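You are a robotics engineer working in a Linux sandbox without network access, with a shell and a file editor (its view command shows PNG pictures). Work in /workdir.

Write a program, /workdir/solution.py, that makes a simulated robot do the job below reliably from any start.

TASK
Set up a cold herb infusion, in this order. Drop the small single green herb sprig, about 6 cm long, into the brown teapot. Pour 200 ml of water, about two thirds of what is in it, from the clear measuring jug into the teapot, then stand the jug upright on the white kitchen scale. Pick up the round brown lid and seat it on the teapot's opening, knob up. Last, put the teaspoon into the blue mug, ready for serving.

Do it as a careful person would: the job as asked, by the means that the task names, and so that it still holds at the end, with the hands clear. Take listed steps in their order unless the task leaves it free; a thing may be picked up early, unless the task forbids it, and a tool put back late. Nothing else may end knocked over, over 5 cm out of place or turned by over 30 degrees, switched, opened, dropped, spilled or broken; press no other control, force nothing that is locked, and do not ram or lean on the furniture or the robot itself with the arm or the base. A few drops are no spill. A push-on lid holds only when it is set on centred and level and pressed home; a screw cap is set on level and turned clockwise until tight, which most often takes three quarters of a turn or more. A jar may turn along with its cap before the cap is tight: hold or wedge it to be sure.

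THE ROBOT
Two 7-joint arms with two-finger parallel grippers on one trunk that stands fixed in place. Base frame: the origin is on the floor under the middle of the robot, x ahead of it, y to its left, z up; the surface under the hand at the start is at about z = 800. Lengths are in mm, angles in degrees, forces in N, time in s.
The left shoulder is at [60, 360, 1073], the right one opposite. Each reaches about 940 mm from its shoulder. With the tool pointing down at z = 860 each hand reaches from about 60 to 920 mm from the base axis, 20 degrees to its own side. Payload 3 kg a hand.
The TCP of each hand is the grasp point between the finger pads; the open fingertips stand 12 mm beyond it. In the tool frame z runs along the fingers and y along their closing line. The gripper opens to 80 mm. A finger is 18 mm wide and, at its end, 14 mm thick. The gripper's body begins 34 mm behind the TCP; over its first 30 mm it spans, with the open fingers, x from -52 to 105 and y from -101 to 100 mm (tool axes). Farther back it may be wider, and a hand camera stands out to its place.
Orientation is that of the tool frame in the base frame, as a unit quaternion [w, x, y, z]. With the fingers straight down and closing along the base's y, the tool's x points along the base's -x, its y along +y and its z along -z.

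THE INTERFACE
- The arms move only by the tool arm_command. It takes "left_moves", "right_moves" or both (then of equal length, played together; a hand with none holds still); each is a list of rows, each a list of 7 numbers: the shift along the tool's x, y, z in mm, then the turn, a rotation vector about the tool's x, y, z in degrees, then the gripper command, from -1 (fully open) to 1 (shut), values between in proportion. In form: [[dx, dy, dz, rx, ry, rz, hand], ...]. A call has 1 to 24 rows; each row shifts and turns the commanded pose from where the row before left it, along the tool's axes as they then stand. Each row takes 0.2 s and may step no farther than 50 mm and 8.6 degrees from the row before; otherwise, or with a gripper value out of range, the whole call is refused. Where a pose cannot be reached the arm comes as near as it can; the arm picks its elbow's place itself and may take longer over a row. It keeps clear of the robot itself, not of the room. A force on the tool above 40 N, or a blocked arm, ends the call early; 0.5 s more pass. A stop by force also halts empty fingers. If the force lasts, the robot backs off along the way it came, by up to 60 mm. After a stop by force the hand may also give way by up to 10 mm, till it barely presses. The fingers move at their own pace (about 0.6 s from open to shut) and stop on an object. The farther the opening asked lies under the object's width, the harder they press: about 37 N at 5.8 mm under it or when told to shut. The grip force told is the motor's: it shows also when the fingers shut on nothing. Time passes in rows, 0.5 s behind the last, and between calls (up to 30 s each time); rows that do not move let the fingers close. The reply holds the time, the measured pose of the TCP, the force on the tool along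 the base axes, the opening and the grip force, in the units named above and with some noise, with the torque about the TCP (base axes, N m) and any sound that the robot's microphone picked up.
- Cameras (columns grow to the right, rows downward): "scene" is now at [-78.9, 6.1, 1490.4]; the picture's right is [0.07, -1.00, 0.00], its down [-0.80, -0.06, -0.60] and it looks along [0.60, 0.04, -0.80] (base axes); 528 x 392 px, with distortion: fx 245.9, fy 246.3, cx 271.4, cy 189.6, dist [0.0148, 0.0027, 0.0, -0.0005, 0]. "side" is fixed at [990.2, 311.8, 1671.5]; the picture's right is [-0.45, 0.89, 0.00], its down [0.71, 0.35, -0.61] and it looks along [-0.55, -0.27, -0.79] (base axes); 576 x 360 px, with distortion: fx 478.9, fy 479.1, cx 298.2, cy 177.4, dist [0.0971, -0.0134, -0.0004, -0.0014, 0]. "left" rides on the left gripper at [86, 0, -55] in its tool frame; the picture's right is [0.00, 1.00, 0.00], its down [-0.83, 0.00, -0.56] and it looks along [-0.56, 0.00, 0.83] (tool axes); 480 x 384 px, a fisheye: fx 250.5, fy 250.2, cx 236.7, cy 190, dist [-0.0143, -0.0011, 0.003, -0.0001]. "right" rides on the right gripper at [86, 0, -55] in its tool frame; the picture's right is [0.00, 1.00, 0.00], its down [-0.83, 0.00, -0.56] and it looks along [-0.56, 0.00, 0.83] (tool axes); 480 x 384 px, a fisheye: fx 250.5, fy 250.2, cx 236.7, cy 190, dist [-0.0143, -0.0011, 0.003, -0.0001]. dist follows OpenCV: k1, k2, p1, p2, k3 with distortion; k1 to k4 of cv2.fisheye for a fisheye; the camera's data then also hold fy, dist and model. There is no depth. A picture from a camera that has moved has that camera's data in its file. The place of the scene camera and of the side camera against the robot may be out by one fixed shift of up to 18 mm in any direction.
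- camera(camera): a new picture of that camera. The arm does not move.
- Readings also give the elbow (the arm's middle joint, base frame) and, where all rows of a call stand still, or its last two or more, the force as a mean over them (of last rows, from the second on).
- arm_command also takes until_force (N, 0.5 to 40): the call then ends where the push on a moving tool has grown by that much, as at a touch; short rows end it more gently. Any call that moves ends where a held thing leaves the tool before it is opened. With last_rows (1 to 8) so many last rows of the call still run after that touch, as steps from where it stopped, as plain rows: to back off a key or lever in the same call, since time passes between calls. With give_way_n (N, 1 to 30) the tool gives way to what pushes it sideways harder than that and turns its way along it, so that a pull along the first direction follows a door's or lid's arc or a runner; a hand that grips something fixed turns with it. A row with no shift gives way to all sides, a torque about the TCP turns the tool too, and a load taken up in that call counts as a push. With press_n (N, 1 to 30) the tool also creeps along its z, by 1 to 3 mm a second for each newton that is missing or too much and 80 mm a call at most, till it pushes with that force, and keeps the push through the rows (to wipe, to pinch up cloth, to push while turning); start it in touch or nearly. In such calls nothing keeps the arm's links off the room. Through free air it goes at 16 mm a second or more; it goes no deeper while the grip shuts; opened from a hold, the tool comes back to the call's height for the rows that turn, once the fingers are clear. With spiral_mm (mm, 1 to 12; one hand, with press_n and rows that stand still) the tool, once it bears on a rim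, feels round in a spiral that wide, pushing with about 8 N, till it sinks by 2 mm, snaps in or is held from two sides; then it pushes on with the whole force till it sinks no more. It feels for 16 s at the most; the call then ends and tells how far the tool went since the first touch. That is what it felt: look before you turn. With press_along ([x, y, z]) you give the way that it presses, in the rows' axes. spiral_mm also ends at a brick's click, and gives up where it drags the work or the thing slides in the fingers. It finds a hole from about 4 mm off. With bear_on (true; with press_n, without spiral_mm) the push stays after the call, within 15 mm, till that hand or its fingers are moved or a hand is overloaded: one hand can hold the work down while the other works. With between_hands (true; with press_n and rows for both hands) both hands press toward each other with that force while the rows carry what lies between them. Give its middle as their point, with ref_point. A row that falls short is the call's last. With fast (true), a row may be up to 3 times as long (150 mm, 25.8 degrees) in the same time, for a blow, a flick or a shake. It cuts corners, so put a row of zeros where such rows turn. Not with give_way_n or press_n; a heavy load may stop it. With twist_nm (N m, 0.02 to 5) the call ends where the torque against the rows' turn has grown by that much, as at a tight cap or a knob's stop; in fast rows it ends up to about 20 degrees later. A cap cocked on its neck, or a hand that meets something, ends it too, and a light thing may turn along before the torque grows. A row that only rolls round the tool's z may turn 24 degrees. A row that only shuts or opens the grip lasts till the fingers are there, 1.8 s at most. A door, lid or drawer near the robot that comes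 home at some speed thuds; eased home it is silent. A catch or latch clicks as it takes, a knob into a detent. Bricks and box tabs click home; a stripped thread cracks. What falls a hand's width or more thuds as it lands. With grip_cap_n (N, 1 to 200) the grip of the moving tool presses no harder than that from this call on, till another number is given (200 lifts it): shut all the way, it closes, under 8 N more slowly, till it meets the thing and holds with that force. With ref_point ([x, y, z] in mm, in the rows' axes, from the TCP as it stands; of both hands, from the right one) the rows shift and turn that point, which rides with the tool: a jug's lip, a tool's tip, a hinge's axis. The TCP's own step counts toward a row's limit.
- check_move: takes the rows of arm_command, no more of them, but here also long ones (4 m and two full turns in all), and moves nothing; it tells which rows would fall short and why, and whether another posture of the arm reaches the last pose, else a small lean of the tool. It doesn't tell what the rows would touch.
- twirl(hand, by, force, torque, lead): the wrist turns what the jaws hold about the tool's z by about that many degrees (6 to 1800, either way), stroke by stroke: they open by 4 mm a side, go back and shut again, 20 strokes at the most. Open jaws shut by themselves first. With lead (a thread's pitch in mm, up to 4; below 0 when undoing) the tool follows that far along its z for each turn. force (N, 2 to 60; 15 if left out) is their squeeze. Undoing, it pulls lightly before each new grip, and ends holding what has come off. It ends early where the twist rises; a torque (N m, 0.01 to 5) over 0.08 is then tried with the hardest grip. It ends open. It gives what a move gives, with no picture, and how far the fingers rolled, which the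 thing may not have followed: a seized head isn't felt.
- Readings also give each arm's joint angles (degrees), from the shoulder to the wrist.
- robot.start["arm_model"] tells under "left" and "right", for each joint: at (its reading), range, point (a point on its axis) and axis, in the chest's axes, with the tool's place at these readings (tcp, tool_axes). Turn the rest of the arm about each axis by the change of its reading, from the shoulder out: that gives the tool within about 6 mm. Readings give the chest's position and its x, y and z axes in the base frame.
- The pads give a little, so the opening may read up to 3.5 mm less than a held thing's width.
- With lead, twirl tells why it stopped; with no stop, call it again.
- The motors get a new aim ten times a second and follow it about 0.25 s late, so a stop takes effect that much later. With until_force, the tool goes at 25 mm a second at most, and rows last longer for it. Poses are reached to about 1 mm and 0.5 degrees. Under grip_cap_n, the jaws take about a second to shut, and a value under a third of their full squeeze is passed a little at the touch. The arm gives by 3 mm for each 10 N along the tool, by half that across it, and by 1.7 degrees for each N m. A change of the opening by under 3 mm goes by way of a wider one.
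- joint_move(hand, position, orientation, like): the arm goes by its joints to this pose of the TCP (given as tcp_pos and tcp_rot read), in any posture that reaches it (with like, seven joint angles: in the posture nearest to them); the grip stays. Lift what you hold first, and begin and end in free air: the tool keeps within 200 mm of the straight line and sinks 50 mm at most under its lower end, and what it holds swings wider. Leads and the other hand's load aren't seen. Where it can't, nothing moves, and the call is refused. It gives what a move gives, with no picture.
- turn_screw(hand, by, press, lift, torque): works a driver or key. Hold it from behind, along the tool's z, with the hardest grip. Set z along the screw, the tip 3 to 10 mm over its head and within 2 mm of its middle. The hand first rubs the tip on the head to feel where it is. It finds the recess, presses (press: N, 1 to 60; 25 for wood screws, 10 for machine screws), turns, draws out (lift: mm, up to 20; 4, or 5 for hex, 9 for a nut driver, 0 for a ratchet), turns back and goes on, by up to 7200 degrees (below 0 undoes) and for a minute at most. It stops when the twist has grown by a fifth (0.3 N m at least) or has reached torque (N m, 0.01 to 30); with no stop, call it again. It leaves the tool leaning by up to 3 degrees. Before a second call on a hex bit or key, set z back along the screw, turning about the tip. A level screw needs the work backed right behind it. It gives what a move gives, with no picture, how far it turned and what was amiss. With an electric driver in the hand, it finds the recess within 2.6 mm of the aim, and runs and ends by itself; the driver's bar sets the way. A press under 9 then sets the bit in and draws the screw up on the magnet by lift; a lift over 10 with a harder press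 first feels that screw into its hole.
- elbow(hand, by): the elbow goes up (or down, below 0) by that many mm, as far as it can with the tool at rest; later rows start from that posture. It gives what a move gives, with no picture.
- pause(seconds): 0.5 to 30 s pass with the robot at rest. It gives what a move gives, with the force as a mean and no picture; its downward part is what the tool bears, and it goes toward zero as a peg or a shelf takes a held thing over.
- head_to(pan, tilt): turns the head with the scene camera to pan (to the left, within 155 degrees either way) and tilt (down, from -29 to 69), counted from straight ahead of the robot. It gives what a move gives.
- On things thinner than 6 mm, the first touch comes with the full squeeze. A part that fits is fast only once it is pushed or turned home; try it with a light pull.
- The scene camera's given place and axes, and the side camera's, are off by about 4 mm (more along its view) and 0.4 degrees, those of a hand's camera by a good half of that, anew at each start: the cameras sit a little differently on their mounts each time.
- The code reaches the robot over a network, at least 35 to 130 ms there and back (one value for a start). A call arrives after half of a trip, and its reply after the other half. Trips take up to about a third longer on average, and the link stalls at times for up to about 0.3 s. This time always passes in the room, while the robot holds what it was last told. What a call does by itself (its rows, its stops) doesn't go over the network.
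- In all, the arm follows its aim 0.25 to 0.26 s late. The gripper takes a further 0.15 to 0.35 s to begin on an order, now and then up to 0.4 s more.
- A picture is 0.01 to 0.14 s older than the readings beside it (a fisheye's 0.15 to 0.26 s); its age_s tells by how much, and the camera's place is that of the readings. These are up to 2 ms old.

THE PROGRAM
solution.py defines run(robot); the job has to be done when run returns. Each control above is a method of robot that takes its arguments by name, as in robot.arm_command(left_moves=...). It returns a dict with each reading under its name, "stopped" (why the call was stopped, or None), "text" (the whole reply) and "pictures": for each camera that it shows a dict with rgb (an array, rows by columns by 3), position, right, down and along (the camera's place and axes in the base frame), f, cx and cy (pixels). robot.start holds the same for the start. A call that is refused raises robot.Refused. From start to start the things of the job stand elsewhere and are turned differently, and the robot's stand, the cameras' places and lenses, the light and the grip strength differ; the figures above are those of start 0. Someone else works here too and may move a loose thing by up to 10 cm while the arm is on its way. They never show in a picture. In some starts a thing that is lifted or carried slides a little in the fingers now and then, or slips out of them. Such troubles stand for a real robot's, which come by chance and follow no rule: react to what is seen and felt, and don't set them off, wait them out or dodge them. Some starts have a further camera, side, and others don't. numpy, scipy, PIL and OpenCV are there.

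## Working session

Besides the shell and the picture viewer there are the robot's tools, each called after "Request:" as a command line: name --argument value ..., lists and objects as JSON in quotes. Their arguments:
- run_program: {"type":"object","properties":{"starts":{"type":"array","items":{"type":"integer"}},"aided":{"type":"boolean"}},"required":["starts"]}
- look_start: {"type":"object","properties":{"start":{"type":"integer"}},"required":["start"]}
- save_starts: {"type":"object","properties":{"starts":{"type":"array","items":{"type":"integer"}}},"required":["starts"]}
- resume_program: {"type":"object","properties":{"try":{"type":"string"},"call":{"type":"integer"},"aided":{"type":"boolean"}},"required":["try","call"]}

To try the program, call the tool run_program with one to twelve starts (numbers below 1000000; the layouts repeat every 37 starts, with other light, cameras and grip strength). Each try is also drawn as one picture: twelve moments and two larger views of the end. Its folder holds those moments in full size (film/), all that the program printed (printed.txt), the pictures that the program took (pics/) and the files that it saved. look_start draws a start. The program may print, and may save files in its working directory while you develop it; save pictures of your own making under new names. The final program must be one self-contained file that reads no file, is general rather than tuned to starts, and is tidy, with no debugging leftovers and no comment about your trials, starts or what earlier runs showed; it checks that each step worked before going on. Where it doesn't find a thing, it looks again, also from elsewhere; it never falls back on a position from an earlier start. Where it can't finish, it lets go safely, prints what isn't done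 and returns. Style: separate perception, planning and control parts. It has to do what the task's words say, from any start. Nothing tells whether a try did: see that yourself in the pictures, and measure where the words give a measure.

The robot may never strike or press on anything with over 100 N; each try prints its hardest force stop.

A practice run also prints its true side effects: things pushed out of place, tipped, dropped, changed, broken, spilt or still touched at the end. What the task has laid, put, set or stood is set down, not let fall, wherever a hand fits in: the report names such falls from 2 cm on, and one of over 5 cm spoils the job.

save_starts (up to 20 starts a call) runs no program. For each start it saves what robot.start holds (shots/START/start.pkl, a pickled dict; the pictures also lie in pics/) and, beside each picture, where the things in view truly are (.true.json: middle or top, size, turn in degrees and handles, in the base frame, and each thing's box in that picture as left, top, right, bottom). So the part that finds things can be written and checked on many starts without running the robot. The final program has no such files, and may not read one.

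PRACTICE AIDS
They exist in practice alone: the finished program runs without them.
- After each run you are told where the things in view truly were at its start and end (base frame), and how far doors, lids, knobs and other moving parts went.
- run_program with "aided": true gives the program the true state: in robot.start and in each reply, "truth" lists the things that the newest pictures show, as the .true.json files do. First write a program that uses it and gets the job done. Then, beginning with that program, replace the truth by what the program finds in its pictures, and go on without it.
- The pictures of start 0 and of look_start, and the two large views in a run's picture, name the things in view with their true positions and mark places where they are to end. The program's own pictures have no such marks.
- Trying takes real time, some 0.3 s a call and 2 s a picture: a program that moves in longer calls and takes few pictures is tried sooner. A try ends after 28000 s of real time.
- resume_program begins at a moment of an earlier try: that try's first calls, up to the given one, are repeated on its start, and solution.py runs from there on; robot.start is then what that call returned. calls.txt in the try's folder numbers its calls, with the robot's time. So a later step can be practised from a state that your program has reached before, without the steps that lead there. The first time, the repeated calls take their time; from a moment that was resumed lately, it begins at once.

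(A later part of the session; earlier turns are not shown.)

Request:
run_program --starts '[211,212,213,214,215,216,217,218,219,220,221,222]'

```text
start 211: the program ran to its end; ended at 629 s after 373 calls; force stops 0; side effects: none; picture: runs/040_start211/film.png
truly, at the start (base frame, mm): marjoram sprig middle [401.0, 145.0, 806.0], turned 143.0 degrees; teapot middle [646.0, 50.0, 859.0], turned 0.0 degrees; measuring jug middle [632.0, 252.0, 872.0], turned -15.0 degrees; kitchen scale pan top [528.0, 450.0, 818.0], turned -90.0 degrees; teapot lid middle [404.0, -17.0, 820.0], turned -180.0 degrees; teaspoon middle [431.0, -237.0, 807.0], turned -92.0 degrees; mug middle [541.0, -126.0, 847.0], turned 33.0 degrees; kitchen scale tare button middle [424.0, 395.0, 819.0], slid to -0.0 (shut 0.0, open 2.0); bottle cap middle [708.0, 455.0, 913.0], turned 3.0 degrees; kitchen scale middle [510.0, 450.0, 809.0], turned -90.0 degrees; lemon sign middle [794.0, 310.0, 928.0], turned -84.0 degrees; flour scoop middle [560.0, -405.0, 821.0], turned 174.0 degrees; bottle cap middle [753.0, 399.0, 913.0], turned 162.0 degrees; ramekin middle [760.0, -200.0, 823.0], turned -90.0 degrees; dropper cap middle [705.0, 497.0, 875.0], turned -117.0 degrees; rose jar clasp middle [754.0, 212.0, 910.0], turned to 9.0 degrees (shut 184.0, open 9.0)
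truly, at the end (base frame, mm): marjoram sprig middle [630.0, 40.0, 834.0], turned 173.0 degrees; teapot middle [646.0, 50.0, 859.0], turned 0.0 degrees; measuring jug middle [523.0, 442.0, 890.0], turned -133.0 degrees; kitchen scale pan top [528.0, 450.0, 818.0], turned -90.0 degrees; teapot lid middle [651.0, 49.0, 929.0], turned -179.0 degrees; teaspoon middle [525.0, -126.0, 865.0], turned -59.0 degrees; mug middle [541.0, -126.0, 847.0], turned 33.0 degrees; bottle cap middle [708.0, 455.0, 913.0], turned 3.0 degrees; dropper cap middle [705.0, 497.0, 875.0], turned -117.0 degrees; kitchen scale middle [510.0, 450.0, 809.0], turned -90.0 degrees; kitchen scale tare button middle [424.0, 395.0, 819.0], slid to -0.0 (shut 0.0, open 2.0); flour scoop middle [560.0, -405.0, 821.0], turned 174.0 degrees; bottle cap middle [753.0, 399.0, 913.0], turned 162.0 degrees; bottle cap middle [747.0, 441.0, 894.0], turned 108.0 degrees; dropper cap middle [745.0, 480.0, 875.0], turned 73.0 degrees; dropper cap middle [733.0, 522.0, 875.0], turned -134.0 degrees
truly, parts that move: kitchen scale tare button slides from 0 (shut) to 2 (open) mm: -0 at the start, -0 to -0 on the way, -0 at the end; rose jar clasp turns from 184 (shut) to 9 (open) degrees: 9 at the start, 9 to 9 on the way, 9 at the end; chamomile jar clasp turns from 184 (shut) to 9 (open) degrees: 9 at the start, 9 to 9 on the way, 9 at the end; rose jar lid turns from 0 (shut) to 221 (open) degrees: 221 at the start, 221 to 221 on the way, 221 at the end; bottle drawer slides from 0 (shut) to 310 (open) mm: 0 at the start, 0 to 0 on the way, 0 at the end; wire lever turns from 34 (shut) to 0 (open) degrees: 0 at the start, 0 to 0 on the way, 0 at the end; packing drawer slides from 0 (shut) to 310 (open) mm: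 0 at the start, 0 to 0 on the way, 0 at the end
Setback: the fingers missed the sprig: they shut to 0.0 mm.
The scale shows 263 g: about 197 ml have left the jug.
All four steps are done.

start 212: the program ran to its end; ended at 561 s after 322 calls; force stops 0; side effects: none; picture: runs/040_start212/film.png
truly, at the start (base frame, mm): marjoram sprig middle [436.0, 292.0, 806.0], turned 104.0 degrees; teapot middle [696.0, 50.0, 859.0], turned 0.0 degrees; measuring jug middle [682.0, 217.0, 872.0], turned -9.0 degrees; kitchen scale pan top [578.0, 450.0, 818.0], turned -90.0 degrees; teapot lid middle [491.0, 138.0, 820.0], turned -90.0 degrees; teaspoon middle [642.0, -141.0, 807.0], turned 91.0 degrees; mug middle [520.0, -227.0, 847.0], turned 2.0 degrees; kitchen scale tare button middle [474.0, 395.0, 819.0], slid to -0.0 (shut 0.0, open 2.0)
truly, at the end (base frame, mm): marjoram sprig middle [696.0, 86.0, 835.0], turned -175.0 degrees; teapot middle [696.0, 50.0, 859.0], turned 0.0 degrees; measuring jug middle [569.0, 437.0, 890.0], turned -133.0 degrees; kitchen scale pan top [578.0, 450.0, 818.0], turned -90.0 degrees; teapot lid middle [697.0, 50.0, 929.0], turned -90.0 degrees; teaspoon middle [492.0, -233.0, 866.0], turned 29.0 degrees; mug middle [520.0, -227.0, 847.0], turned 2.0 degrees; kitchen scale tare button middle [474.0, 395.0, 819.0], slid to -0.0 (shut 0.0, open 2.0); kitchen scale middle [560.0, 450.0, 809.0], turned -90.0 degrees; bottle cap middle [758.0, 455.0, 913.0], turned 3.0 degrees; flour scoop middle [610.0, -405.0, 821.0], turned 174.0 degrees; dropper cap middle [755.0, 497.0, 875.0], turned -117.0 degrees; bottle cap middle [803.0, 399.0, 913.0], turned 162.0 degrees; bottle cap middle [797.0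, 441.0, 894.0], turned 108.0 degrees; dropper cap middle [783.0, 522.0, 875.0], turned -134.0 degrees; dropper cap middle [795.0, 480.0, 875.0], turned 73.0 degrees
truly, parts that move: kitchen scale tare button slides from 0 (shut) to 2 (open) mm: -0 at the start, -0 to -0 on the way, -0 at the end; rose jar clasp turns from 184 (shut) to 9 (open) degrees: 9 at the start, 9 to 9 on the way, 9 at the end; chamomile jar clasp turns from 184 (shut) to 9 (open) degrees: 9 at the start, 9 to 9 on the way, 9 at the end; rose jar lid turns from 0 (shut) to 221 (open) degrees: 221 at the start, 221 to 221 on the way, 221 at the end; bottle drawer slides from 0 (shut) to 310 (open) mm: 0 at the start, 0 to 0 on the way, 0 at the end; packing drawer slides from 0 (shut) to 310 (open) mm: 0 at the start, 0 to 0 on the way, 0 at the end
The scale shows 245 g: about 215 ml have left the jug.
All four steps are done.

start 213: the program ran to its end; ended at 557 s after 323 calls; force stops 0; side effects: none; picture: runs/040_start213/film.png
truly, at the start (base frame, mm): marjoram sprig middle [456.0, 108.0, 806.0], turned 79.0 degrees; teapot middle [646.0, 50.0, 859.0], turned 0.0 degrees; measuring jug middle [450.0, 251.0, 872.0], turned -87.0 degrees; kitchen scale pan top [528.0, 450.0, 818.0], turned -90.0 degrees; teapot lid middle [432.0, -17.0, 820.0], turned 73.0 degrees; teaspoon middle [562.0, -193.0, 807.0], turned -179.0 degrees; mug middle [554.0, -291.0, 847.0], turned -7.0 degrees; rose jar clasp middle [754.0, 212.0, 910.0], turned to 9.0 degrees (shut 184.0, open 9.0); kitchen scale tare button middle [424.0, 395.0, 819.0], slid to -0.0 (shut 0.0, open 2.0); lemon sign middle [794.0, 310.0, 928.0], turned -84.0 degrees; rose sign middle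 [833.0, 222.0, 929.0], turned -90.0 degrees; bottle cap middle [708.0, 455.0, 913.0], turned 3.0 degrees; bottle cap middle [753.0, 399.0, 913.0], turned 162.0 degrees; kitchen scale middle [510.0, 450.0, 809.0], turned -90.0 degrees; bottle cap middle [747.0, 441.0, 894.0], turned 108.0 degrees; lemon jar middle [791.0, 315.0, 876.0], turned -90.0 degrees
truly, at the end (base frame, mm): marjoram sprig middle [649.0, 42.0, 834.0], turned -173.0 degrees; teapot middle [646.0, 50.0, 859.0], turned 0.0 degrees; measuring jug middle [518.0, 439.0, 890.0], turned -133.0 degrees; kitchen scale pan top [528.0, 450.0, 818.0], turned -90.0 degrees; teapot lid middle [649.0, 49.0, 929.0], turned 74.0 degrees; teaspoon middle [523.0, -284.0, 867.0], turned -34.0 degrees; mug middle [554.0, -291.0, 847.0], turned -7.0 degrees; bottle cap middle [708.0, 455.0, 913.0], turned 3.0 degrees; dropper cap middle [705.0, 497.0, 875.0], turned -117.0 degrees; kitchen scale middle [510.0, 450.0, 809.0], turned -90.0 degrees; kitchen scale tare button middle [424.0, 395.0, 819.0], slid to -0.0 (shut 0.0, open 2.0); flour scoop middle [560.0, -405.0, 821.0], turned 174.0 degrees; bottle cap middle [753.0, 399.0, 913.0], turned 162.0 degrees; bottle cap middle [747.0, 441.0, 894.0], turned 108.0 degrees; dropper cap middle [745.0, 480.0, 875.0], turned 73.0 degrees; dropper cap middle [733.0, 522.0, 875.0], turned -134.0 degrees
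truly, parts that move: rose jar clasp turns from 184 (shut) to 9 (open) degrees: 9 at the start, 9 to 9 on the way, 9 at the end; kitchen scale tare button slides from 0 (shut) to 2 (open) mm: -0 at the start, -0 to -0 on the way, -0 at the end; chamomile jar clasp turns from 184 (shut) to 9 (open) degrees: 9 at the start, 9 to 9 on the way, 9 at the end; rose jar lid turns from 0 (shut) to 221 (open) degrees: 221 at the start, 221 to 221 on the way, 221 at the end; bottle drawer slides from 0 (shut) to 310 (open) mm: 0 at the start, 0 to 0 on the way, 0 at the end; packing drawer slides from 0 (shut) to 310 (open) mm: 0 at the start, 0 to 0 on the way, 0 at the end
The scale shows 263 g: about 197 ml have left the jug.
All four steps are done.

start 214: the program ran to its end; ended at 541 s after 313 calls; force stops 0; side effects: none; picture: runs/040_start214/film.png
truly, at the start (base frame, mm): marjoram sprig middle [355.0, 164.0, 806.0], turned -136.0 degrees; teapot middle [596.0, 50.0, 859.0], turned 0.0 degrees; measuring jug middle [587.0, 258.0, 872.0], turned 17.0 degrees; kitchen scale pan top [478.0, 450.0, 818.0], turned -90.0 degrees; teapot lid middle [384.0, 36.0, 820.0], turned -149.0 degrees; teaspoon middle [466.0, -163.0, 807.0], turned 46.0 degrees; mug middle [574.0, -293.0, 847.0], turned -12.0 degrees; lemon sign middle [744.0, 310.0, 928.0], turned -84.0 degrees; bottle cap middle [850.0, -270.0, 906.0], turned -90.0 degrees; bottle cap middle [658.0, 455.0, 913.0], turned 3.0 degrees; bottle cap middle [703.0, 399.0, 913.0], turned 162.0 degrees; ramekin middle [710.0, -200.0, 823.0], turned -90.0 degrees; rose jar clasp middle [704.0, 212.0, 910.0], turned to 9.0 degrees (shut 184.0, open 9.0); rose sign middle [783.0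, 222.0, 929.0], turned -90.0 degrees; bottle cap middle [697.0, 441.0, 894.0], turned 108.0 degrees; dropper cap middle [655.0, 497.0, 875.0], turned -117.0 degrees
truly, at the end (base frame, mm): marjoram sprig middle [627.0, 42.0, 834.0], turned -87.0 degrees; teapot middle [596.0, 50.0, 859.0], turned 0.0 degrees; measuring jug middle [470.0, 437.0, 890.0], turned -136.0 degrees; kitchen scale pan top [478.0, 450.0, 818.0], turned -90.0 degrees; teapot lid middle [599.0, 48.0, 929.0], turned -151.0 degrees; teaspoon middle [562.0, -279.0, 866.0], turned -121.0 degrees; mug middle [574.0, -293.0, 847.0], turned -12.0 degrees; bottle cap middle [658.0, 455.0, 913.0], turned 3.0 degrees; dropper cap middle [655.0, 497.0, 875.0], turned -117.0 degrees; bottle cap middle [703.0, 399.0, 913.0], turned 162.0 degrees; bottle cap middle [697.0, 441.0, 894.0], turned 108.0 degrees; dropper cap middle [695.0, 480.0, 875.0], turned 73.0 degrees; lemon sign middle [744.0, 310.0, 928.0], turned -84.0 degrees; dropper cap middle [683.0, 522.0, 875.0], turned -134.0 degrees; flour scoop middle [510.0, -405.0, 821.0], turned 174.0 degrees; oil bottle middle [658.0, 455.0, 863.0], turned 3.0 degrees
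truly, parts that move: rose jar clasp turns from 184 (shut) to 9 (open) degrees: 9 at the start, 9 to 9 on the way, 9 at the end; kitchen scale tare button slides from 0 (shut) to 2 (open) mm: -0 at the start, -0 to -0 on the way, -0 at the end; chamomile jar clasp turns from 184 (shut) to 9 (open) degrees: 9 at the start, 9 to 9 on the way, 9 at the end; rose jar lid turns from 0 (shut) to 221 (open) degrees: 221 at the start, 221 to 221 on the way, 221 at the end; wire lever turns from 34 (shut) to 0 (open) degrees: 0 at the start, 0 to 0 on the way, 0 at the end; bottle stopper turns from 0 (shut) to 115 (open) degrees: 0 at the start, 0 to 0 on the way, 0 at the end; bottle drawer slides from 0 (shut) to 310 (open) mm: 0 at the start, 0 to 0 on the way, 0 at the end; packing drawer slides from 0 (shut) to 310 (open) mm: 0 at the start, 0 to 0 on the way, 0 at the end
The scale shows 261 g: about 199 ml have left the jug.
Setback: the lid is 89 mm from where it was.
All four steps are done.

start 215: the program ran to its end; ended at 549 s after 323 calls; force stops 0; side effects: none; picture: runs/040_start215/film.png
truly, at the start (base frame, mm): marjoram sprig middle [416.0, -152.0, 806.0], turned -101.0 degrees; teapot middle [646.0, -50.0, 859.0], turned 0.0 degrees; measuring jug middle [610.0, 137.0, 872.0], turned -68.0 degrees; kitchen scale pan top [528.0, 350.0, 818.0], turned -90.0 degrees; teapot lid middle [436.0, 88.0, 820.0], turned 52.0 degrees; teaspoon middle [485.0, -333.0, 807.0], turned 79.0 degrees; mug middle [608.0, -209.0, 847.0], turned -29.0 degrees; lemon sign middle [794.0, 210.0, 928.0], turned -84.0 degrees; rose jar clasp middle [754.0, 112.0, 910.0], turned to 9.0 degrees (shut 184.0, open 9.0); rose sign middle [833.0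, 122.0, 929.0], turned -90.0 degrees; bottle cap middle [753.0, 299.0, 913.0], turned 162.0 degrees; bottle cap middle [707.0, 355.0, 913.0], turned 3.0 degrees
truly, at the end (base frame, mm): marjoram sprig middle [636.0, -65.0, 834.0], turned -28.0 degrees; teapot middle [646.0, -50.0, 859.0], turned 0.0 degrees; measuring jug middle [523.0, 337.0, 890.0], turned -125.0 degrees; kitchen scale pan top [528.0, 350.0, 818.0], turned -90.0 degrees; teapot lid middle [650.0, -51.0, 929.0], turned 51.0 degrees; teaspoon middle [594.0, -189.0, 866.0], turned -109.0 degrees; mug middle [608.0, -209.0, 847.0], turned -29.0 degrees; bottle cap middle [707.0, 355.0, 913.0], turned 3.0 degrees; dropper cap middle [705.0, 397.0, 875.0], turned -117.0 degrees; dropper cap middle [733.0, 422.0, 875.0], turned -134.0 degrees; kitchen scale middle [510.0, 350.0, 809.0], turned -90.0 degrees; dropper cap middle [745.0, 380.0, 875.0], turned 73.0 degrees; flour scoop middle [560.0, -505.0, 821.0], turned 174.0 degrees; bottle cap middle [747.0, 341.0, 894.0], turned 108.0 degrees; kitchen scale tare button middle [424.0, 295.0, 819.0], slid to -0.0 (shut 0.0, open 2.0); bottle cap middle [753.0, 299.0, 913.0], turned 162.0 degrees
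truly, parts that move: rose jar clasp turns from 184 (shut) to 9 (open) degrees: 9 at the start, 9 to 9 on the way, 9 at the end; kitchen scale tare button slides from 0 (shut) to 2 (open) mm: -0 at the start, -0 to -0 on the way, -0 at the end; chamomile jar clasp turns from 184 (shut) to 9 (open) degrees: 9 at the start, 9 to 9 on the way, 9 at the end; lavender jar clasp turns from 184 (shut) to 9 (open) degrees: 9 at the start, 9 to 9 on the way, 9 at the end; bottle drawer slides from 0 (shut) to 310 (open) mm: 0 at the start, 0 to 0 on the way, 0 at the end; packing drawer slides from 0 (shut) to 310 (open) mm: 0 at the start, 0 to 0 on the way, 0 at the end; rose jar lid turns from 0 (shut) to 221 (open) degrees: 221 at the start, 221 to 221 on the way, 221 at the end
Setback: the sprig is 81 mm from where it was.
The scale shows 261 g: about 199 ml have left the jug.
All four steps are done.

start 216: the program ran to its end; ended at 469 s after 280 calls; force stops 0; side effects: none; picture: runs/040_start216/film.png
truly, at the start (base frame, mm): marjoram sprig middle [493.0, 147.0, 806.0], turned 106.0 degrees; teapot middle [696.0, 0.0, 859.0], turned 0.0 degrees; measuring jug middle [663.0, 197.0, 872.0], turned -95.0 degrees; kitchen scale pan top [578.0, 400.0, 818.0], turned -90.0 degrees; teapot lid middle [506.0, -54.0, 820.0], turned -170.0 degrees; teaspoon middle [503.0, -155.0, 807.0], turned -8.0 degrees; mug middle [521.0, -290.0, 847.0], turned 48.0 degrees; lemon sign middle [844.0, 260.0, 928.0], turned -84.0 degrees; bottle cap middle [757.0, 405.0, 913.0], turned 3.0 degrees; bottle cap middle [803.0, 349.0, 913.0], turned 162.0 degrees; rose sign middle [883.0, 173.0, 929.0], turned -90.0 degrees; rose jar clasp middle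 [804.0, 162.0, 910.0], turned to 9.0 degrees (shut 184.0, open 9.0); bottle cap middle [797.0, 391.0, 894.0], turned 108.0 degrees; dropper cap middle [755.0, 447.0, 875.0], turned -117.0 degrees; dropper cap middle [795.0, 430.0, 875.0], turned 73.0 degrees; dropper cap middle [845.0, 348.0, 875.0], turned 160.0 degrees
truly, at the end (base frame, mm): marjoram sprig middle [724.0, 0.0, 834.0], turned 146.0 degrees; teapot middle [696.0, 0.0, 859.0], turned 0.0 degrees; measuring jug middle [573.0, 389.0, 890.0], turned -124.0 degrees; kitchen scale pan top [578.0, 400.0, 818.0], turned -90.0 degrees; teapot lid middle [700.0, -1.0, 929.0], turned -170.0 degrees; teaspoon middle [497.0, -298.0, 866.0], turned -15.0 degrees; mug middle [521.0, -290.0, 847.0], turned 47.0 degrees; kitchen scale tare button middle [474.0, 345.0, 819.0], slid to -0.0 (shut 0.0, open 2.0); kitchen scale middle [560.0, 400.0, 809.0], turned -90.0 degrees; bottle cap middle [757.0, 405.0, 913.0], turned 3.0 degrees; flour scoop middle [610.0, -455.0, 821.0], turned 174.0 degrees; dropper cap middle [755.0, 447.0, 875.0], turned -117.0 degrees; dropper cap middle [783.0, 473.0, 875.0], turned -134.0 degrees; dropper cap middle [795.0, 430.0, 875.0], turned 73.0 degrees; bottle cap middle [803.0, 349.0, 913.0], turned 162.0 degrees; bottle cap middle [797.0, 391.0, 894.0], turned 108.0 degrees
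truly, parts that move: rose jar clasp turns from 184 (shut) to 9 (open) degrees: 9 at the start, 9 to 9 on the way, 9 at the end; kitchen scale tare button slides from 0 (shut) to 2 (open) mm: -0 at the start, -0 to -0 on the way, -0 at the end; chamomile jar clasp turns from 184 (shut) to 9 (open) degrees: 9 at the start, 9 to 9 on the way, 9 at the end; rose jar lid turns from 0 (shut) to 221 (open) degrees: 221 at the start, 221 to 221 on the way, 221 at the end; bottle drawer slides from 0 (shut) to 310 (open) mm: 0 at the start, 0 to 0 on the way, 0 at the end; packing drawer slides from 0 (shut) to 310 (open) mm: 0 at the start, 0 to 0 on the way, 0 at the end
The scale shows 267 g: about 193 ml have left the jug.
All four steps are done.

start 217: the program ran to its end; ended at 766 s after 445 calls; force stops 0; side effects: none; picture: runs/040_start217/film.png
truly, at the start (base frame, mm): marjoram sprig middle [454.0, 80.0, 806.0], turned 114.0 degrees; teapot middle [696.0, 50.0, 859.0], turned 0.0 degrees; measuring jug middle [651.0, 213.0, 872.0], turned 170.0 degrees; kitchen scale pan top [578.0, 450.0, 818.0], turned -90.0 degrees; teapot lid middle [488.0, -18.0, 820.0], turned 3.0 degrees; teaspoon middle [603.0, -180.0, 807.0], turned 117.0 degrees; mug middle [492.0, -212.0, 847.0], turned 95.0 degrees; lemon sign middle [844.0, 310.0, 928.0], turned -84.0 degrees; rose jar clasp middle [804.0, 212.0, 910.0], turned to 9.0 degrees (shut 184.0, open 9.0); ramekin middle [810.0, -200.0, 823.0], turned -90.0 degrees; rose sign middle [883.0, 222.0, 929.0], turned -90.0 degrees; bottle cap middle [803.0, 399.0, 913.0], turned 162.0 degrees; bottle cap middle [758.0, 455.0, 913.0], turned 3.0 degrees; kitchen scale tare button middle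 [474.0, 395.0, 819.0], slid to -0.0 (shut 0.0, open 2.0); bottle cap middle [950.0, -270.0, 906.0], turned -90.0 degrees; flour scoop middle [610.0, -405.0, 821.0], turned 174.0 degrees
truly, at the end (base frame, mm): marjoram sprig middle [720.0, 73.0, 834.0], turned 143.0 degrees; teapot middle [697.0, 49.0, 859.0], turned 2.0 degrees; measuring jug middle [572.0, 437.0, 890.0], turned -128.0 degrees; kitchen scale pan top [578.0, 450.0, 818.0], turned -90.0 degrees; teapot lid middle [700.0, 50.0, 929.0], turned 49.0 degrees; teaspoon middle [484.0, -224.0, 865.0], turned -30.0 degrees; mug middle [492.0, -212.0, 847.0], turned 95.0 degrees; kitchen scale tare button middle [474.0, 395.0, 819.0], slid to -0.0 (shut 0.0, open 2.0); kitchen scale middle [560.0, 450.0, 809.0], turned -90.0 degrees; bottle cap middle [758.0, 455.0, 913.0], turned 3.0 degrees; flour scoop middle [610.0, -405.0, 821.0], turned 174.0 degrees; dropper cap middle [755.0, 497.0, 875.0], turned -117.0 degrees; bottle cap middle [803.0, 399.0, 913.0], turned 162.0 degrees; bottle cap middle [797.0, 441.0, 894.0], turned 108.0 degrees; dropper cap middle [783.0, 522.0, 875.0], turned -134.0 degrees; dropper cap middle [795.0, 480.0, 875.0], turned 73.0 degrees
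truly, parts that move: rose jar clasp turns from 184 (shut) to 9 (open) degrees: 9 at the start, 9 to 9 on the way, 9 at the end; kitchen scale tare button slides from 0 (shut) to 2 (open) mm: -0 at the start, -0 to -0 on the way, -0 at the end; chamomile jar clasp turns from 184 (shut) to 9 (open) degrees: 9 at the start, 9 to 9 on the way, 9 at the end; rose jar lid turns from 0 (shut) to 221 (open) degrees: 221 at the start, 221 to 221 on the way, 221 at the end; bottle drawer slides from 0 (shut) to 310 (open) mm: 0 at the start, 0 to 0 on the way, 0 at the end; packing drawer slides from 0 (shut) to 310 (open) mm: 0 at the start, 0 to 0 on the way, 0 at the end
The scale shows 276 g: about 184 ml have left the jug.
The scale shows 262 g: about 198 ml have left the jug.
Setback: the lid is 86 mm from where it was.
All four steps are done.

start 218: the program ran to its end; ended at 540 s after 322 calls; force stops 0; side effects: none; picture: runs/040_start218/film.png
truly, at the start (base frame, mm): marjoram sprig middle [341.0, 218.0, 806.0], turned 91.0 degrees; teapot middle [596.0, 0.0, 859.0], turned 0.0 degrees; measuring jug middle [557.0, 184.0, 872.0], turned -87.0 degrees; kitchen scale pan top [478.0, 400.0, 818.0], turned -90.0 degrees; teapot lid middle [407.0, 16.0, 820.0], turned 83.0 degrees; teaspoon middle [377.0, -186.0, 807.0], turned -6.0 degrees; mug middle [489.0, -297.0, 847.0], turned 10.0 degrees; lemon sign middle [744.0, 260.0, 928.0], turned -84.0 degrees; rose jar clasp middle [704.0, 162.0, 910.0], turned to 9.0 degrees (shut 184.0, open 9.0); rose sign middle [783.0, 172.0, 929.0], turned -90.0 degrees; bottle cap middle [658.0, 405.0, 913.0], turned 3.0 degrees; bottle cap middle [703.0, 349.0, 913.0], turned 162.0 degrees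; bottle cap middle [697.0, 391.0, 894.0], turned 108.0 degrees; ramekin middle [710.0, -250.0, 823.0], turned -90.0 degrees; dropper cap middle [655.0, 447.0, 875.0], turned -117.0 degrees; dropper cap middle [745.0, 348.0, 875.0], turned 160.0 degrees
truly, at the end (base frame, mm): marjoram sprig middle [596.0, -33.0, 833.0], turned 146.0 degrees; teapot middle [596.0, 0.0, 859.0], turned 0.0 degrees; measuring jug middle [471.0, 388.0, 890.0], turned -133.0 degrees; kitchen scale pan top [478.0, 400.0, 818.0], turned -90.0 degrees; teapot lid middle [598.0, -1.0, 929.0], turned 83.0 degrees; teaspoon middle [475.0, -284.0, 868.0], turned -87.0 degrees; mug middle [489.0, -297.0, 847.0], turned 10.0 degrees; bottle cap middle [658.0, 405.0, 913.0], turned 3.0 degrees; dropper cap middle [655.0, 447.0, 875.0], turned -117.0 degrees; dropper cap middle [683.0, 472.0, 875.0], turned -134.0 degrees; bottle cap middle [703.0, 349.0, 913.0], turned 162.0 degrees; dropper cap middle [695.0, 430.0, 875.0], turned 73.0 degrees; bottle cap middle [697.0, 391.0, 894.0], turned 108.0 degrees; oil bottle middle [732.0, 447.0, 904.0], turned -161.0 degrees; oil bottle middle [658.0, 405.0, 863.0], turned 3.0 degrees; flour scoop middle [510.0, -455.0, 821.0], turned 174.0 degrees
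truly, parts that move: rose jar clasp turns from 184 (shut) to 9 (open) degrees: 9 at the start, 9 to 9 on the way, 9 at the end; kitchen scale tare button slides from 0 (shut) to 2 (open) mm: -0 at the start, -0 to -0 on the way, -0 at the end; chamomile jar clasp turns from 184 (shut) to 9 (open) degrees: 9 at the start, 9 to 9 on the way, 9 at the end; rose jar lid turns from 0 (shut) to 221 (open) degrees: 221 at the start, 221 to 221 on the way, 221 at the end; bottle stopper turns from 0 (shut) to 115 (open) degrees: 0 at the start, 0 to 0 on the way, 0 at the end; wire lever turns from 34 (shut) to 0 (open) degrees: 0 at the start, 0 to 0 on the way, 0 at the end; bottle drawer slides from 0 (shut) to 310 (open) mm: 0 at the start, 0 to 0 on the way, 0 at the end; packing drawer slides from 0 (shut) to 310 (open) mm: 0 at the start, 0 to 0 on the way, 0 at the end
The scale shows 272 g: about 188 ml have left the jug.
All four steps are done.

start 219: the program ran to its end; ended at 552 s after 336 calls; force stops 0; side effects: none; picture: runs/040_start219/film.png
truly, at the start (base frame, mm): marjoram sprig middle [472.0, 259.0, 806.0], turned 155.0 degrees; teapot middle [696.0, 0.0, 859.0], turned 0.0 degrees; measuring jug middle [665.0, 193.0, 872.0], turned 38.0 degrees; kitchen scale pan top [578.0, 400.0, 818.0], turned -90.0 degrees; teapot lid middle [456.0, 167.0, 820.0], turned -85.0 degrees; teaspoon middle [475.0, -283.0, 807.0], turned 40.0 degrees; mug middle [680.0, -308.0, 847.0], turned -24.0 degrees; kitchen scale tare button middle [474.0, 345.0, 819.0], slid to -0.0 (shut 0.0, open 2.0); bottle cap middle [758.0, 405.0, 913.0], turned 3.0 degrees; kitchen scale middle [560.0, 400.0, 809.0], turned -90.0 degrees; bottle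 cap middle [803.0, 349.0, 913.0], turned 162.0 degrees; dropper cap middle [755.0, 447.0, 875.0], turned -117.0 degrees; lemon sign middle [844.0, 260.0, 928.0], turned -84.0 degrees; bottle cap middle [797.0, 391.0, 894.0], turned 108.0 degrees; dropper cap middle [795.0, 430.0, 875.0], turned 73.0 degrees; oil bottle middle [758.0, 405.0, 863.0], turned 3.0 degrees
truly, at the end (base frame, mm): marjoram sprig middle [703.0, -18.0, 834.0], turned -83.0 degrees; teapot middle [696.0, 0.0, 859.0], turned 0.0 degrees; measuring jug middle [574.0, 382.0, 890.0], turned -123.0 degrees; kitchen scale pan top [578.0, 400.0, 818.0], turned -90.0 degrees; teapot lid middle [699.0, 0.0, 929.0], turned -69.0 degrees; teaspoon middle [671.0, -290.0, 866.0], turned -135.0 degrees; mug middle [680.0, -308.0, 847.0], turned -24.0 degrees; kitchen scale tare button middle [474.0, 345.0, 819.0], slid to -0.0 (shut 0.0, open 2.0); kitchen scale middle [560.0, 400.0, 809.0], turned -90.0 degrees; bottle cap middle [758.0, 405.0, 913.0], turned 3.0 degrees; flour scoop middle [610.0, -455.0, 821.0], turned 174.0 degrees; dropper cap middle [755.0, 447.0, 875.0], turned -117.0 degrees; dropper cap middle [783.0, 472.0, 875.0], turned -134.0 degrees; dropper cap middle [795.0, 430.0, 875.0], turned 73.0 degrees; bottle cap middle [803.0, 349.0, 913.0], turned 162.0 degrees; bottle cap middle [797.0, 391.0, 894.0], turned 108.0 degrees
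truly, parts that move: kitchen scale tare button slides from 0 (shut) to 2 (open) mm: -0 at the start, -0 to -0 on the way, -0 at the end; rose jar clasp turns from 184 (shut) to 9 (open) degrees: 9 at the start, 9 to 9 on the way, 9 at the end; chamomile jar clasp turns from 184 (shut) to 9 (open) degrees: 9 at the start, 9 to 9 on the way, 9 at the end; rose jar lid turns from 0 (shut) to 221 (open) degrees: 221 at the start, 221 to 221 on the way, 221 at the end; bottle drawer slides from 0 (shut) to 310 (open) mm: 0 at the start, 0 to 0 on the way, 0 at the end; packing drawer slides from 0 (shut) to 310 (open) mm: 0 at the start, 0 to 0 on the way, 0 at the end
Setback: the fingers missed the sprig: they shut to 0.0 mm.
The scale shows 257 g: about 203 ml have left the jug.
All four steps are done.

start 220: the program ran to its end; ended at 615 s after 366 calls; force stops 0; side effects: none; picture: runs/040_start220/film.png
truly, at the start (base frame, mm): marjoram sprig middle [466.0, 140.0, 806.0], turned 162.0 degrees; teapot middle [696.0, 0.0, 859.0], turned 0.0 degrees; measuring jug middle [616.0, 204.0, 872.0], turned -21.0 degrees; kitchen scale pan top [578.0, 400.0, 818.0], turned -90.0 degrees; teapot lid middle [470.0, -46.0, 820.0], turned -115.0 degrees; teaspoon middle [641.0, -241.0, 807.0], turned -50.0 degrees; mug middle [489.0, -272.0, 847.0], turned 137.0 degrees; bottle cap middle [758.0, 405.0, 913.0], turned 3.0 degrees; lemon sign middle [844.0, 260.0, 928.0], turned -84.0 degrees; kitchen scale tare button middle [474.0, 345.0, 819.0], slid to -0.0 (shut 0.0, open 2.0); bottle cap middle [803.0, 349.0, 913.0], turned 162.0 degrees; ramekin middle [810.0, -250.0, 823.0], turned -90.0 degrees; dropper cap middle [755.0,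 447.0, 875.0], turned -117.0 degrees; kitchen scale middle [560.0, 400.0, 809.0], turned -90.0 degrees; rose jar clasp middle [804.0, 162.0, 910.0], turned to 9.0 degrees (shut 184.0, open 9.0); bottle cap middle [797.0, 391.0, 894.0], turned 108.0 degrees
truly, at the end (base frame, mm): marjoram sprig middle [707.0, -7.0, 834.0], turned 110.0 degrees; teapot middle [696.0, 0.0, 859.0], turned 0.0 degrees; measuring jug middle [574.0, 389.0, 890.0], turned -125.0 degrees; kitchen scale pan top [578.0, 400.0, 818.0], turned -90.0 degrees; teapot lid middle [700.0, -1.0, 929.0], turned -79.0 degrees; teaspoon middle [504.0, -273.0, 866.0], turned -103.0 degrees; mug middle [489.0, -272.0, 847.0], turned 137.0 degrees; kitchen scale tare button middle [474.0, 345.0, 819.0], slid to -0.0 (shut 0.0, open 2.0); kitchen scale middle [560.0, 400.0, 809.0], turned -90.0 degrees; bottle cap middle [758.0, 405.0, 913.0], turned 3.0 degrees; flour scoop middle [610.0, -455.0, 821.0], turned 174.0 degrees; dropper cap middle [755.0, 447.0, 875.0], turned -117.0 degrees; dropper cap middle [783.0, 472.0, 875.0], turned -134.0 degrees; dropper cap middle [795.0, 430.0, 875.0], turned 73.0 degrees; bottle cap middle [803.0, 349.0, 913.0], turned 162.0 degrees; bottle cap middle [797.0, 391.0, 894.0], turned 108.0 degrees
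truly, parts that move: kitchen scale tare button slides from 0 (shut) to 2 (open) mm: -0 at the start, -0 to -0 on the way, -0 at the end; rose jar clasp turns from 184 (shut) to 9 (open) degrees: 9 at the start, 9 to 9 on the way, 9 at the end; chamomile jar clasp turns from 184 (shut) to 9 (open) degrees: 9 at the start, 9 to 9 on the way, 9 at the end; rose jar lid turns from 0 (shut) to 221 (open) degrees: 221 at the start, 221 to 221 on the way, 221 at the end; bottle drawer slides from 0 (shut) to 310 (open) mm: 0 at the start, 0 to 0 on the way, 0 at the end; packing drawer slides from 0 (shut) to 310 (open) mm: 0 at the start, 0 to 0 on the way, 0 at the end
The scale shows 257 g: about 203 ml have left the jug.
Setback: the lid is 80 mm from where it was.
All four steps are done.

start 221: the program ran to its end; ended at 732 s after 484 calls; force stops 0; side effects: none; picture: runs/040_start221/film.png
truly, at the start (base frame, mm): marjoram sprig middle [386.0, 281.0, 806.0], turned 128.0 degrees; teapot middle [596.0, 50.0, 859.0], turned 0.0 degrees; measuring jug middle [571.0, 239.0, 872.0], turned 75.0 degrees; kitchen scale pan top [478.0, 450.0, 818.0], turned -90.0 degrees; teapot lid middle [394.0, 33.0, 820.0], turned -119.0 degrees; teaspoon middle [359.0, -194.0, 807.0], turned 63.0 degrees; mug middle [497.0, -134.0, 847.0], turned -89.0 degrees; bottle cap middle [658.0, 455.0, 913.0], turned 3.0 degrees; lemon sign middle [744.0, 310.0, 928.0], turned -84.0 degrees; bottle cap middle [703.0, 399.0, 913.0], turned 162.0 degrees; dropper cap middle [655.0, 497.0, 875.0], turned -117.0 degrees; bottle cap middle [697.0, 441.0, 894.0], turned 108.0 degrees; dropper cap middle [695.0, 480.0, 875.0], turned 73.0 degrees; dropper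 cap middle [683.0, 522.0, 875.0], turned -134.0 degrees; dropper cap middle [745.0, 398.0, 875.0], turned 160.0 degrees; bottle cap middle [745.0, 459.0, 904.0], turned -161.0 degrees
truly, at the end (base frame, mm): marjoram sprig middle [603.0, 89.0, 833.0], turned 174.0 degrees; teapot middle [596.0, 50.0, 859.0], turned 0.0 degrees; measuring jug middle [476.0, 438.0, 890.0], turned -131.0 degrees; kitchen scale pan top [478.0, 450.0, 818.0], turned -90.0 degrees; teapot lid middle [597.0, 50.0, 929.0], turned -119.0 degrees; teaspoon middle [359.0, -194.0, 807.0], turned 63.0 degrees; mug middle [497.0, -134.0, 847.0], turned -89.0 degrees; bottle cap middle [658.0, 455.0, 913.0], turned 3.0 degrees; dropper cap middle [655.0, 497.0, 875.0], turned -117.0 degrees; bottle cap middle [703.0, 399.0, 913.0], turned 162.0 degrees; bottle cap middle [697.0, 441.0, 894.0], turned 108.0 degrees; dropper cap middle [695.0, 480.0, 875.0], turned 73.0 degrees; lemon sign middle [744.0, 310.0, 928.0], turned -84.0 degrees; dropper cap middle [683.0, 522.0, 875.0], turned -134.0 degrees; flour scoop middle [510.0, -405.0, 821.0], turned 174.0 degrees; oil bottle middle [658.0, 455.0, 863.0], turned 3.0 degrees
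truly, parts that move: rose jar clasp turns from 184 (shut) to 9 (open) degrees: 9 at the start, 9 to 9 on the way, 9 at the end; kitchen scale tare button slides from 0 (shut) to 2 (open) mm: -0 at the start, -0 to -0 on the way, -0 at the end; chamomile jar clasp turns from 184 (shut) to 9 (open) degrees: 9 at the start, 9 to 9 on the way, 9 at the end; rose jar lid turns from 0 (shut) to 221 (open) degrees: 221 at the start, 221 to 221 on the way, 221 at the end; wire lever turns from 34 (shut) to 0 (open) degrees: 0 at the start, 0 to 0 on the way, 0 at the end; bottle stopper turns from 0 (shut) to 115 (open) degrees: 0 at the start, 0 to 0 on the way, 0 at the end; bottle drawer slides from 0 (shut) to 310 (open) mm: 0 at the start, 0 to 0 on the way, 0 at the end
The scale shows 268 g: about 192 ml have left the jug.
Setback: there is no room to grasp the spoon.
Setback: there is no room to grasp the spoon.
Setback: there is no room to grasp the spoon.
Setback: there is no room to grasp the spoon.
Setback: there is no room to grasp the spoon.
Setback: there is no room to grasp the spoon.
Setback: there is no room to grasp the spoon.
Setback: there is no room to grasp the spoon.
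Stopping: 8 attempts did not do it. Not done: the teaspoon into the mug.

start 222: the program ran to its end; ended at 475 s after 274 calls; force stops 0; side effects: none; picture: runs/040_start222/film.png
truly, at the start (base frame, mm): marjoram sprig middle [406.0, 168.0, 806.0], turned -180.0 degrees; teapot middle [646.0, -50.0, 859.0], turned 0.0 degrees; measuring jug middle [560.0, 123.0, 872.0], turned 87.0 degrees; kitchen scale pan top [528.0, 350.0, 818.0], turned -90.0 degrees; teapot lid middle [443.0, -35.0, 820.0], turned -173.0 degrees; teaspoon middle [496.0, -205.0, 807.0], turned -164.0 degrees; mug middle [483.0, -350.0, 847.0], turned 51.0 degrees; kitchen scale tare button middle [424.0, 295.0, 819.0], slid to -0.0 (shut 0.0, open 2.0); bottle cap middle [707.0, 355.0, 913.0], turned 3.0 degrees; lemon sign middle [794.0, 210.0, 928.0], turned -84.0 degrees; bottle cap middle [753.0, 299.0, 913.0], turned 162.0 degrees; kitchen scale middle [510.0, 350.0, 809.0], turned -90.0 degrees; rose jar clasp middle [754.0, 112.0, 910.0], turned to 9.0 degrees (shut 184.0, open 9.0); dropper cap middle [705.0, 397.0, 875.0], turned -117.0 degrees; bottle cap middle [747.0, 341.0, 894.0], turned 108.0 degrees; rose sign middle [833.0, 123.0, 929.0], turned -90.0 degrees
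truly, at the end (base frame, mm): marjoram sprig middle [640.0, -64.0, 835.0], turned -122.0 degrees; teapot middle [646.0, -50.0, 859.0], turned 0.0 degrees; measuring jug middle [523.0, 336.0, 890.0], turned -125.0 degrees; kitchen scale pan top [528.0, 350.0, 818.0], turned -90.0 degrees; teapot lid middle [648.0, -51.0, 929.0], turned -173.0 degrees; teaspoon middle [471.0, -346.0, 869.0], turned -90.0 degrees; mug middle [483.0, -350.0, 847.0], turned 51.0 degrees; bottle cap middle [707.0, 355.0, 913.0], turned 3.0 degrees; dropper cap middle [705.0, 397.0, 875.0], turned -117.0 degrees; dropper cap middle [733.0, 423.0, 875.0], turned -134.0 degrees; kitchen scale middle [510.0, 350.0, 809.0], turned -90.0 degrees; dropper cap middle [745.0, 380.0, 875.0], turned 73.0 degrees; flour scoop middle [560.0, -505.0, 821.0], turned 174.0 degrees; bottle cap middle [747.0, 341.0, 894.0], turned 108.0 degrees; kitchen scale tare button middle [424.0, 295.0, 819.0], slid to -0.0 (shut 0.0, open 2.0); bottle cap middle [753.0, 299.0, 913.0], turned 162.0 degrees
truly, parts that move: kitchen scale tare button slides from 0 (shut) to 2 (open) mm: -0 at the start, -0 to -0 on the way, -0 at the end; rose jar clasp turns from 184 (shut) to 9 (open) degrees: 9 at the start, 9 to 9 on the way, 9 at the end; chamomile jar clasp turns from 184 (shut) to 9 (open) degrees: 9 at the start, 9 to 9 on the way, 9 at the end; lavender jar clasp turns from 184 (shut) to 9 (open) degrees: 9 at the start, 9 to 9 on the way, 9 at the end; bottle drawer slides from 0 (shut) to 310 (open) mm: 0 at the start, 0 to 0 on the way, 0 at the end; rose jar lid turns from 0 (shut) to 221 (open) degrees: 221 at the start, 221 to 221 on the way, 221 at the end; packing drawer slides from 0 (shut) to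 310 (open) mm: 0 at the start, 0 to 0 on the way, 0 at the end
The scale shows 252 g: about 208 ml have left the jug.
All four steps are done.
```

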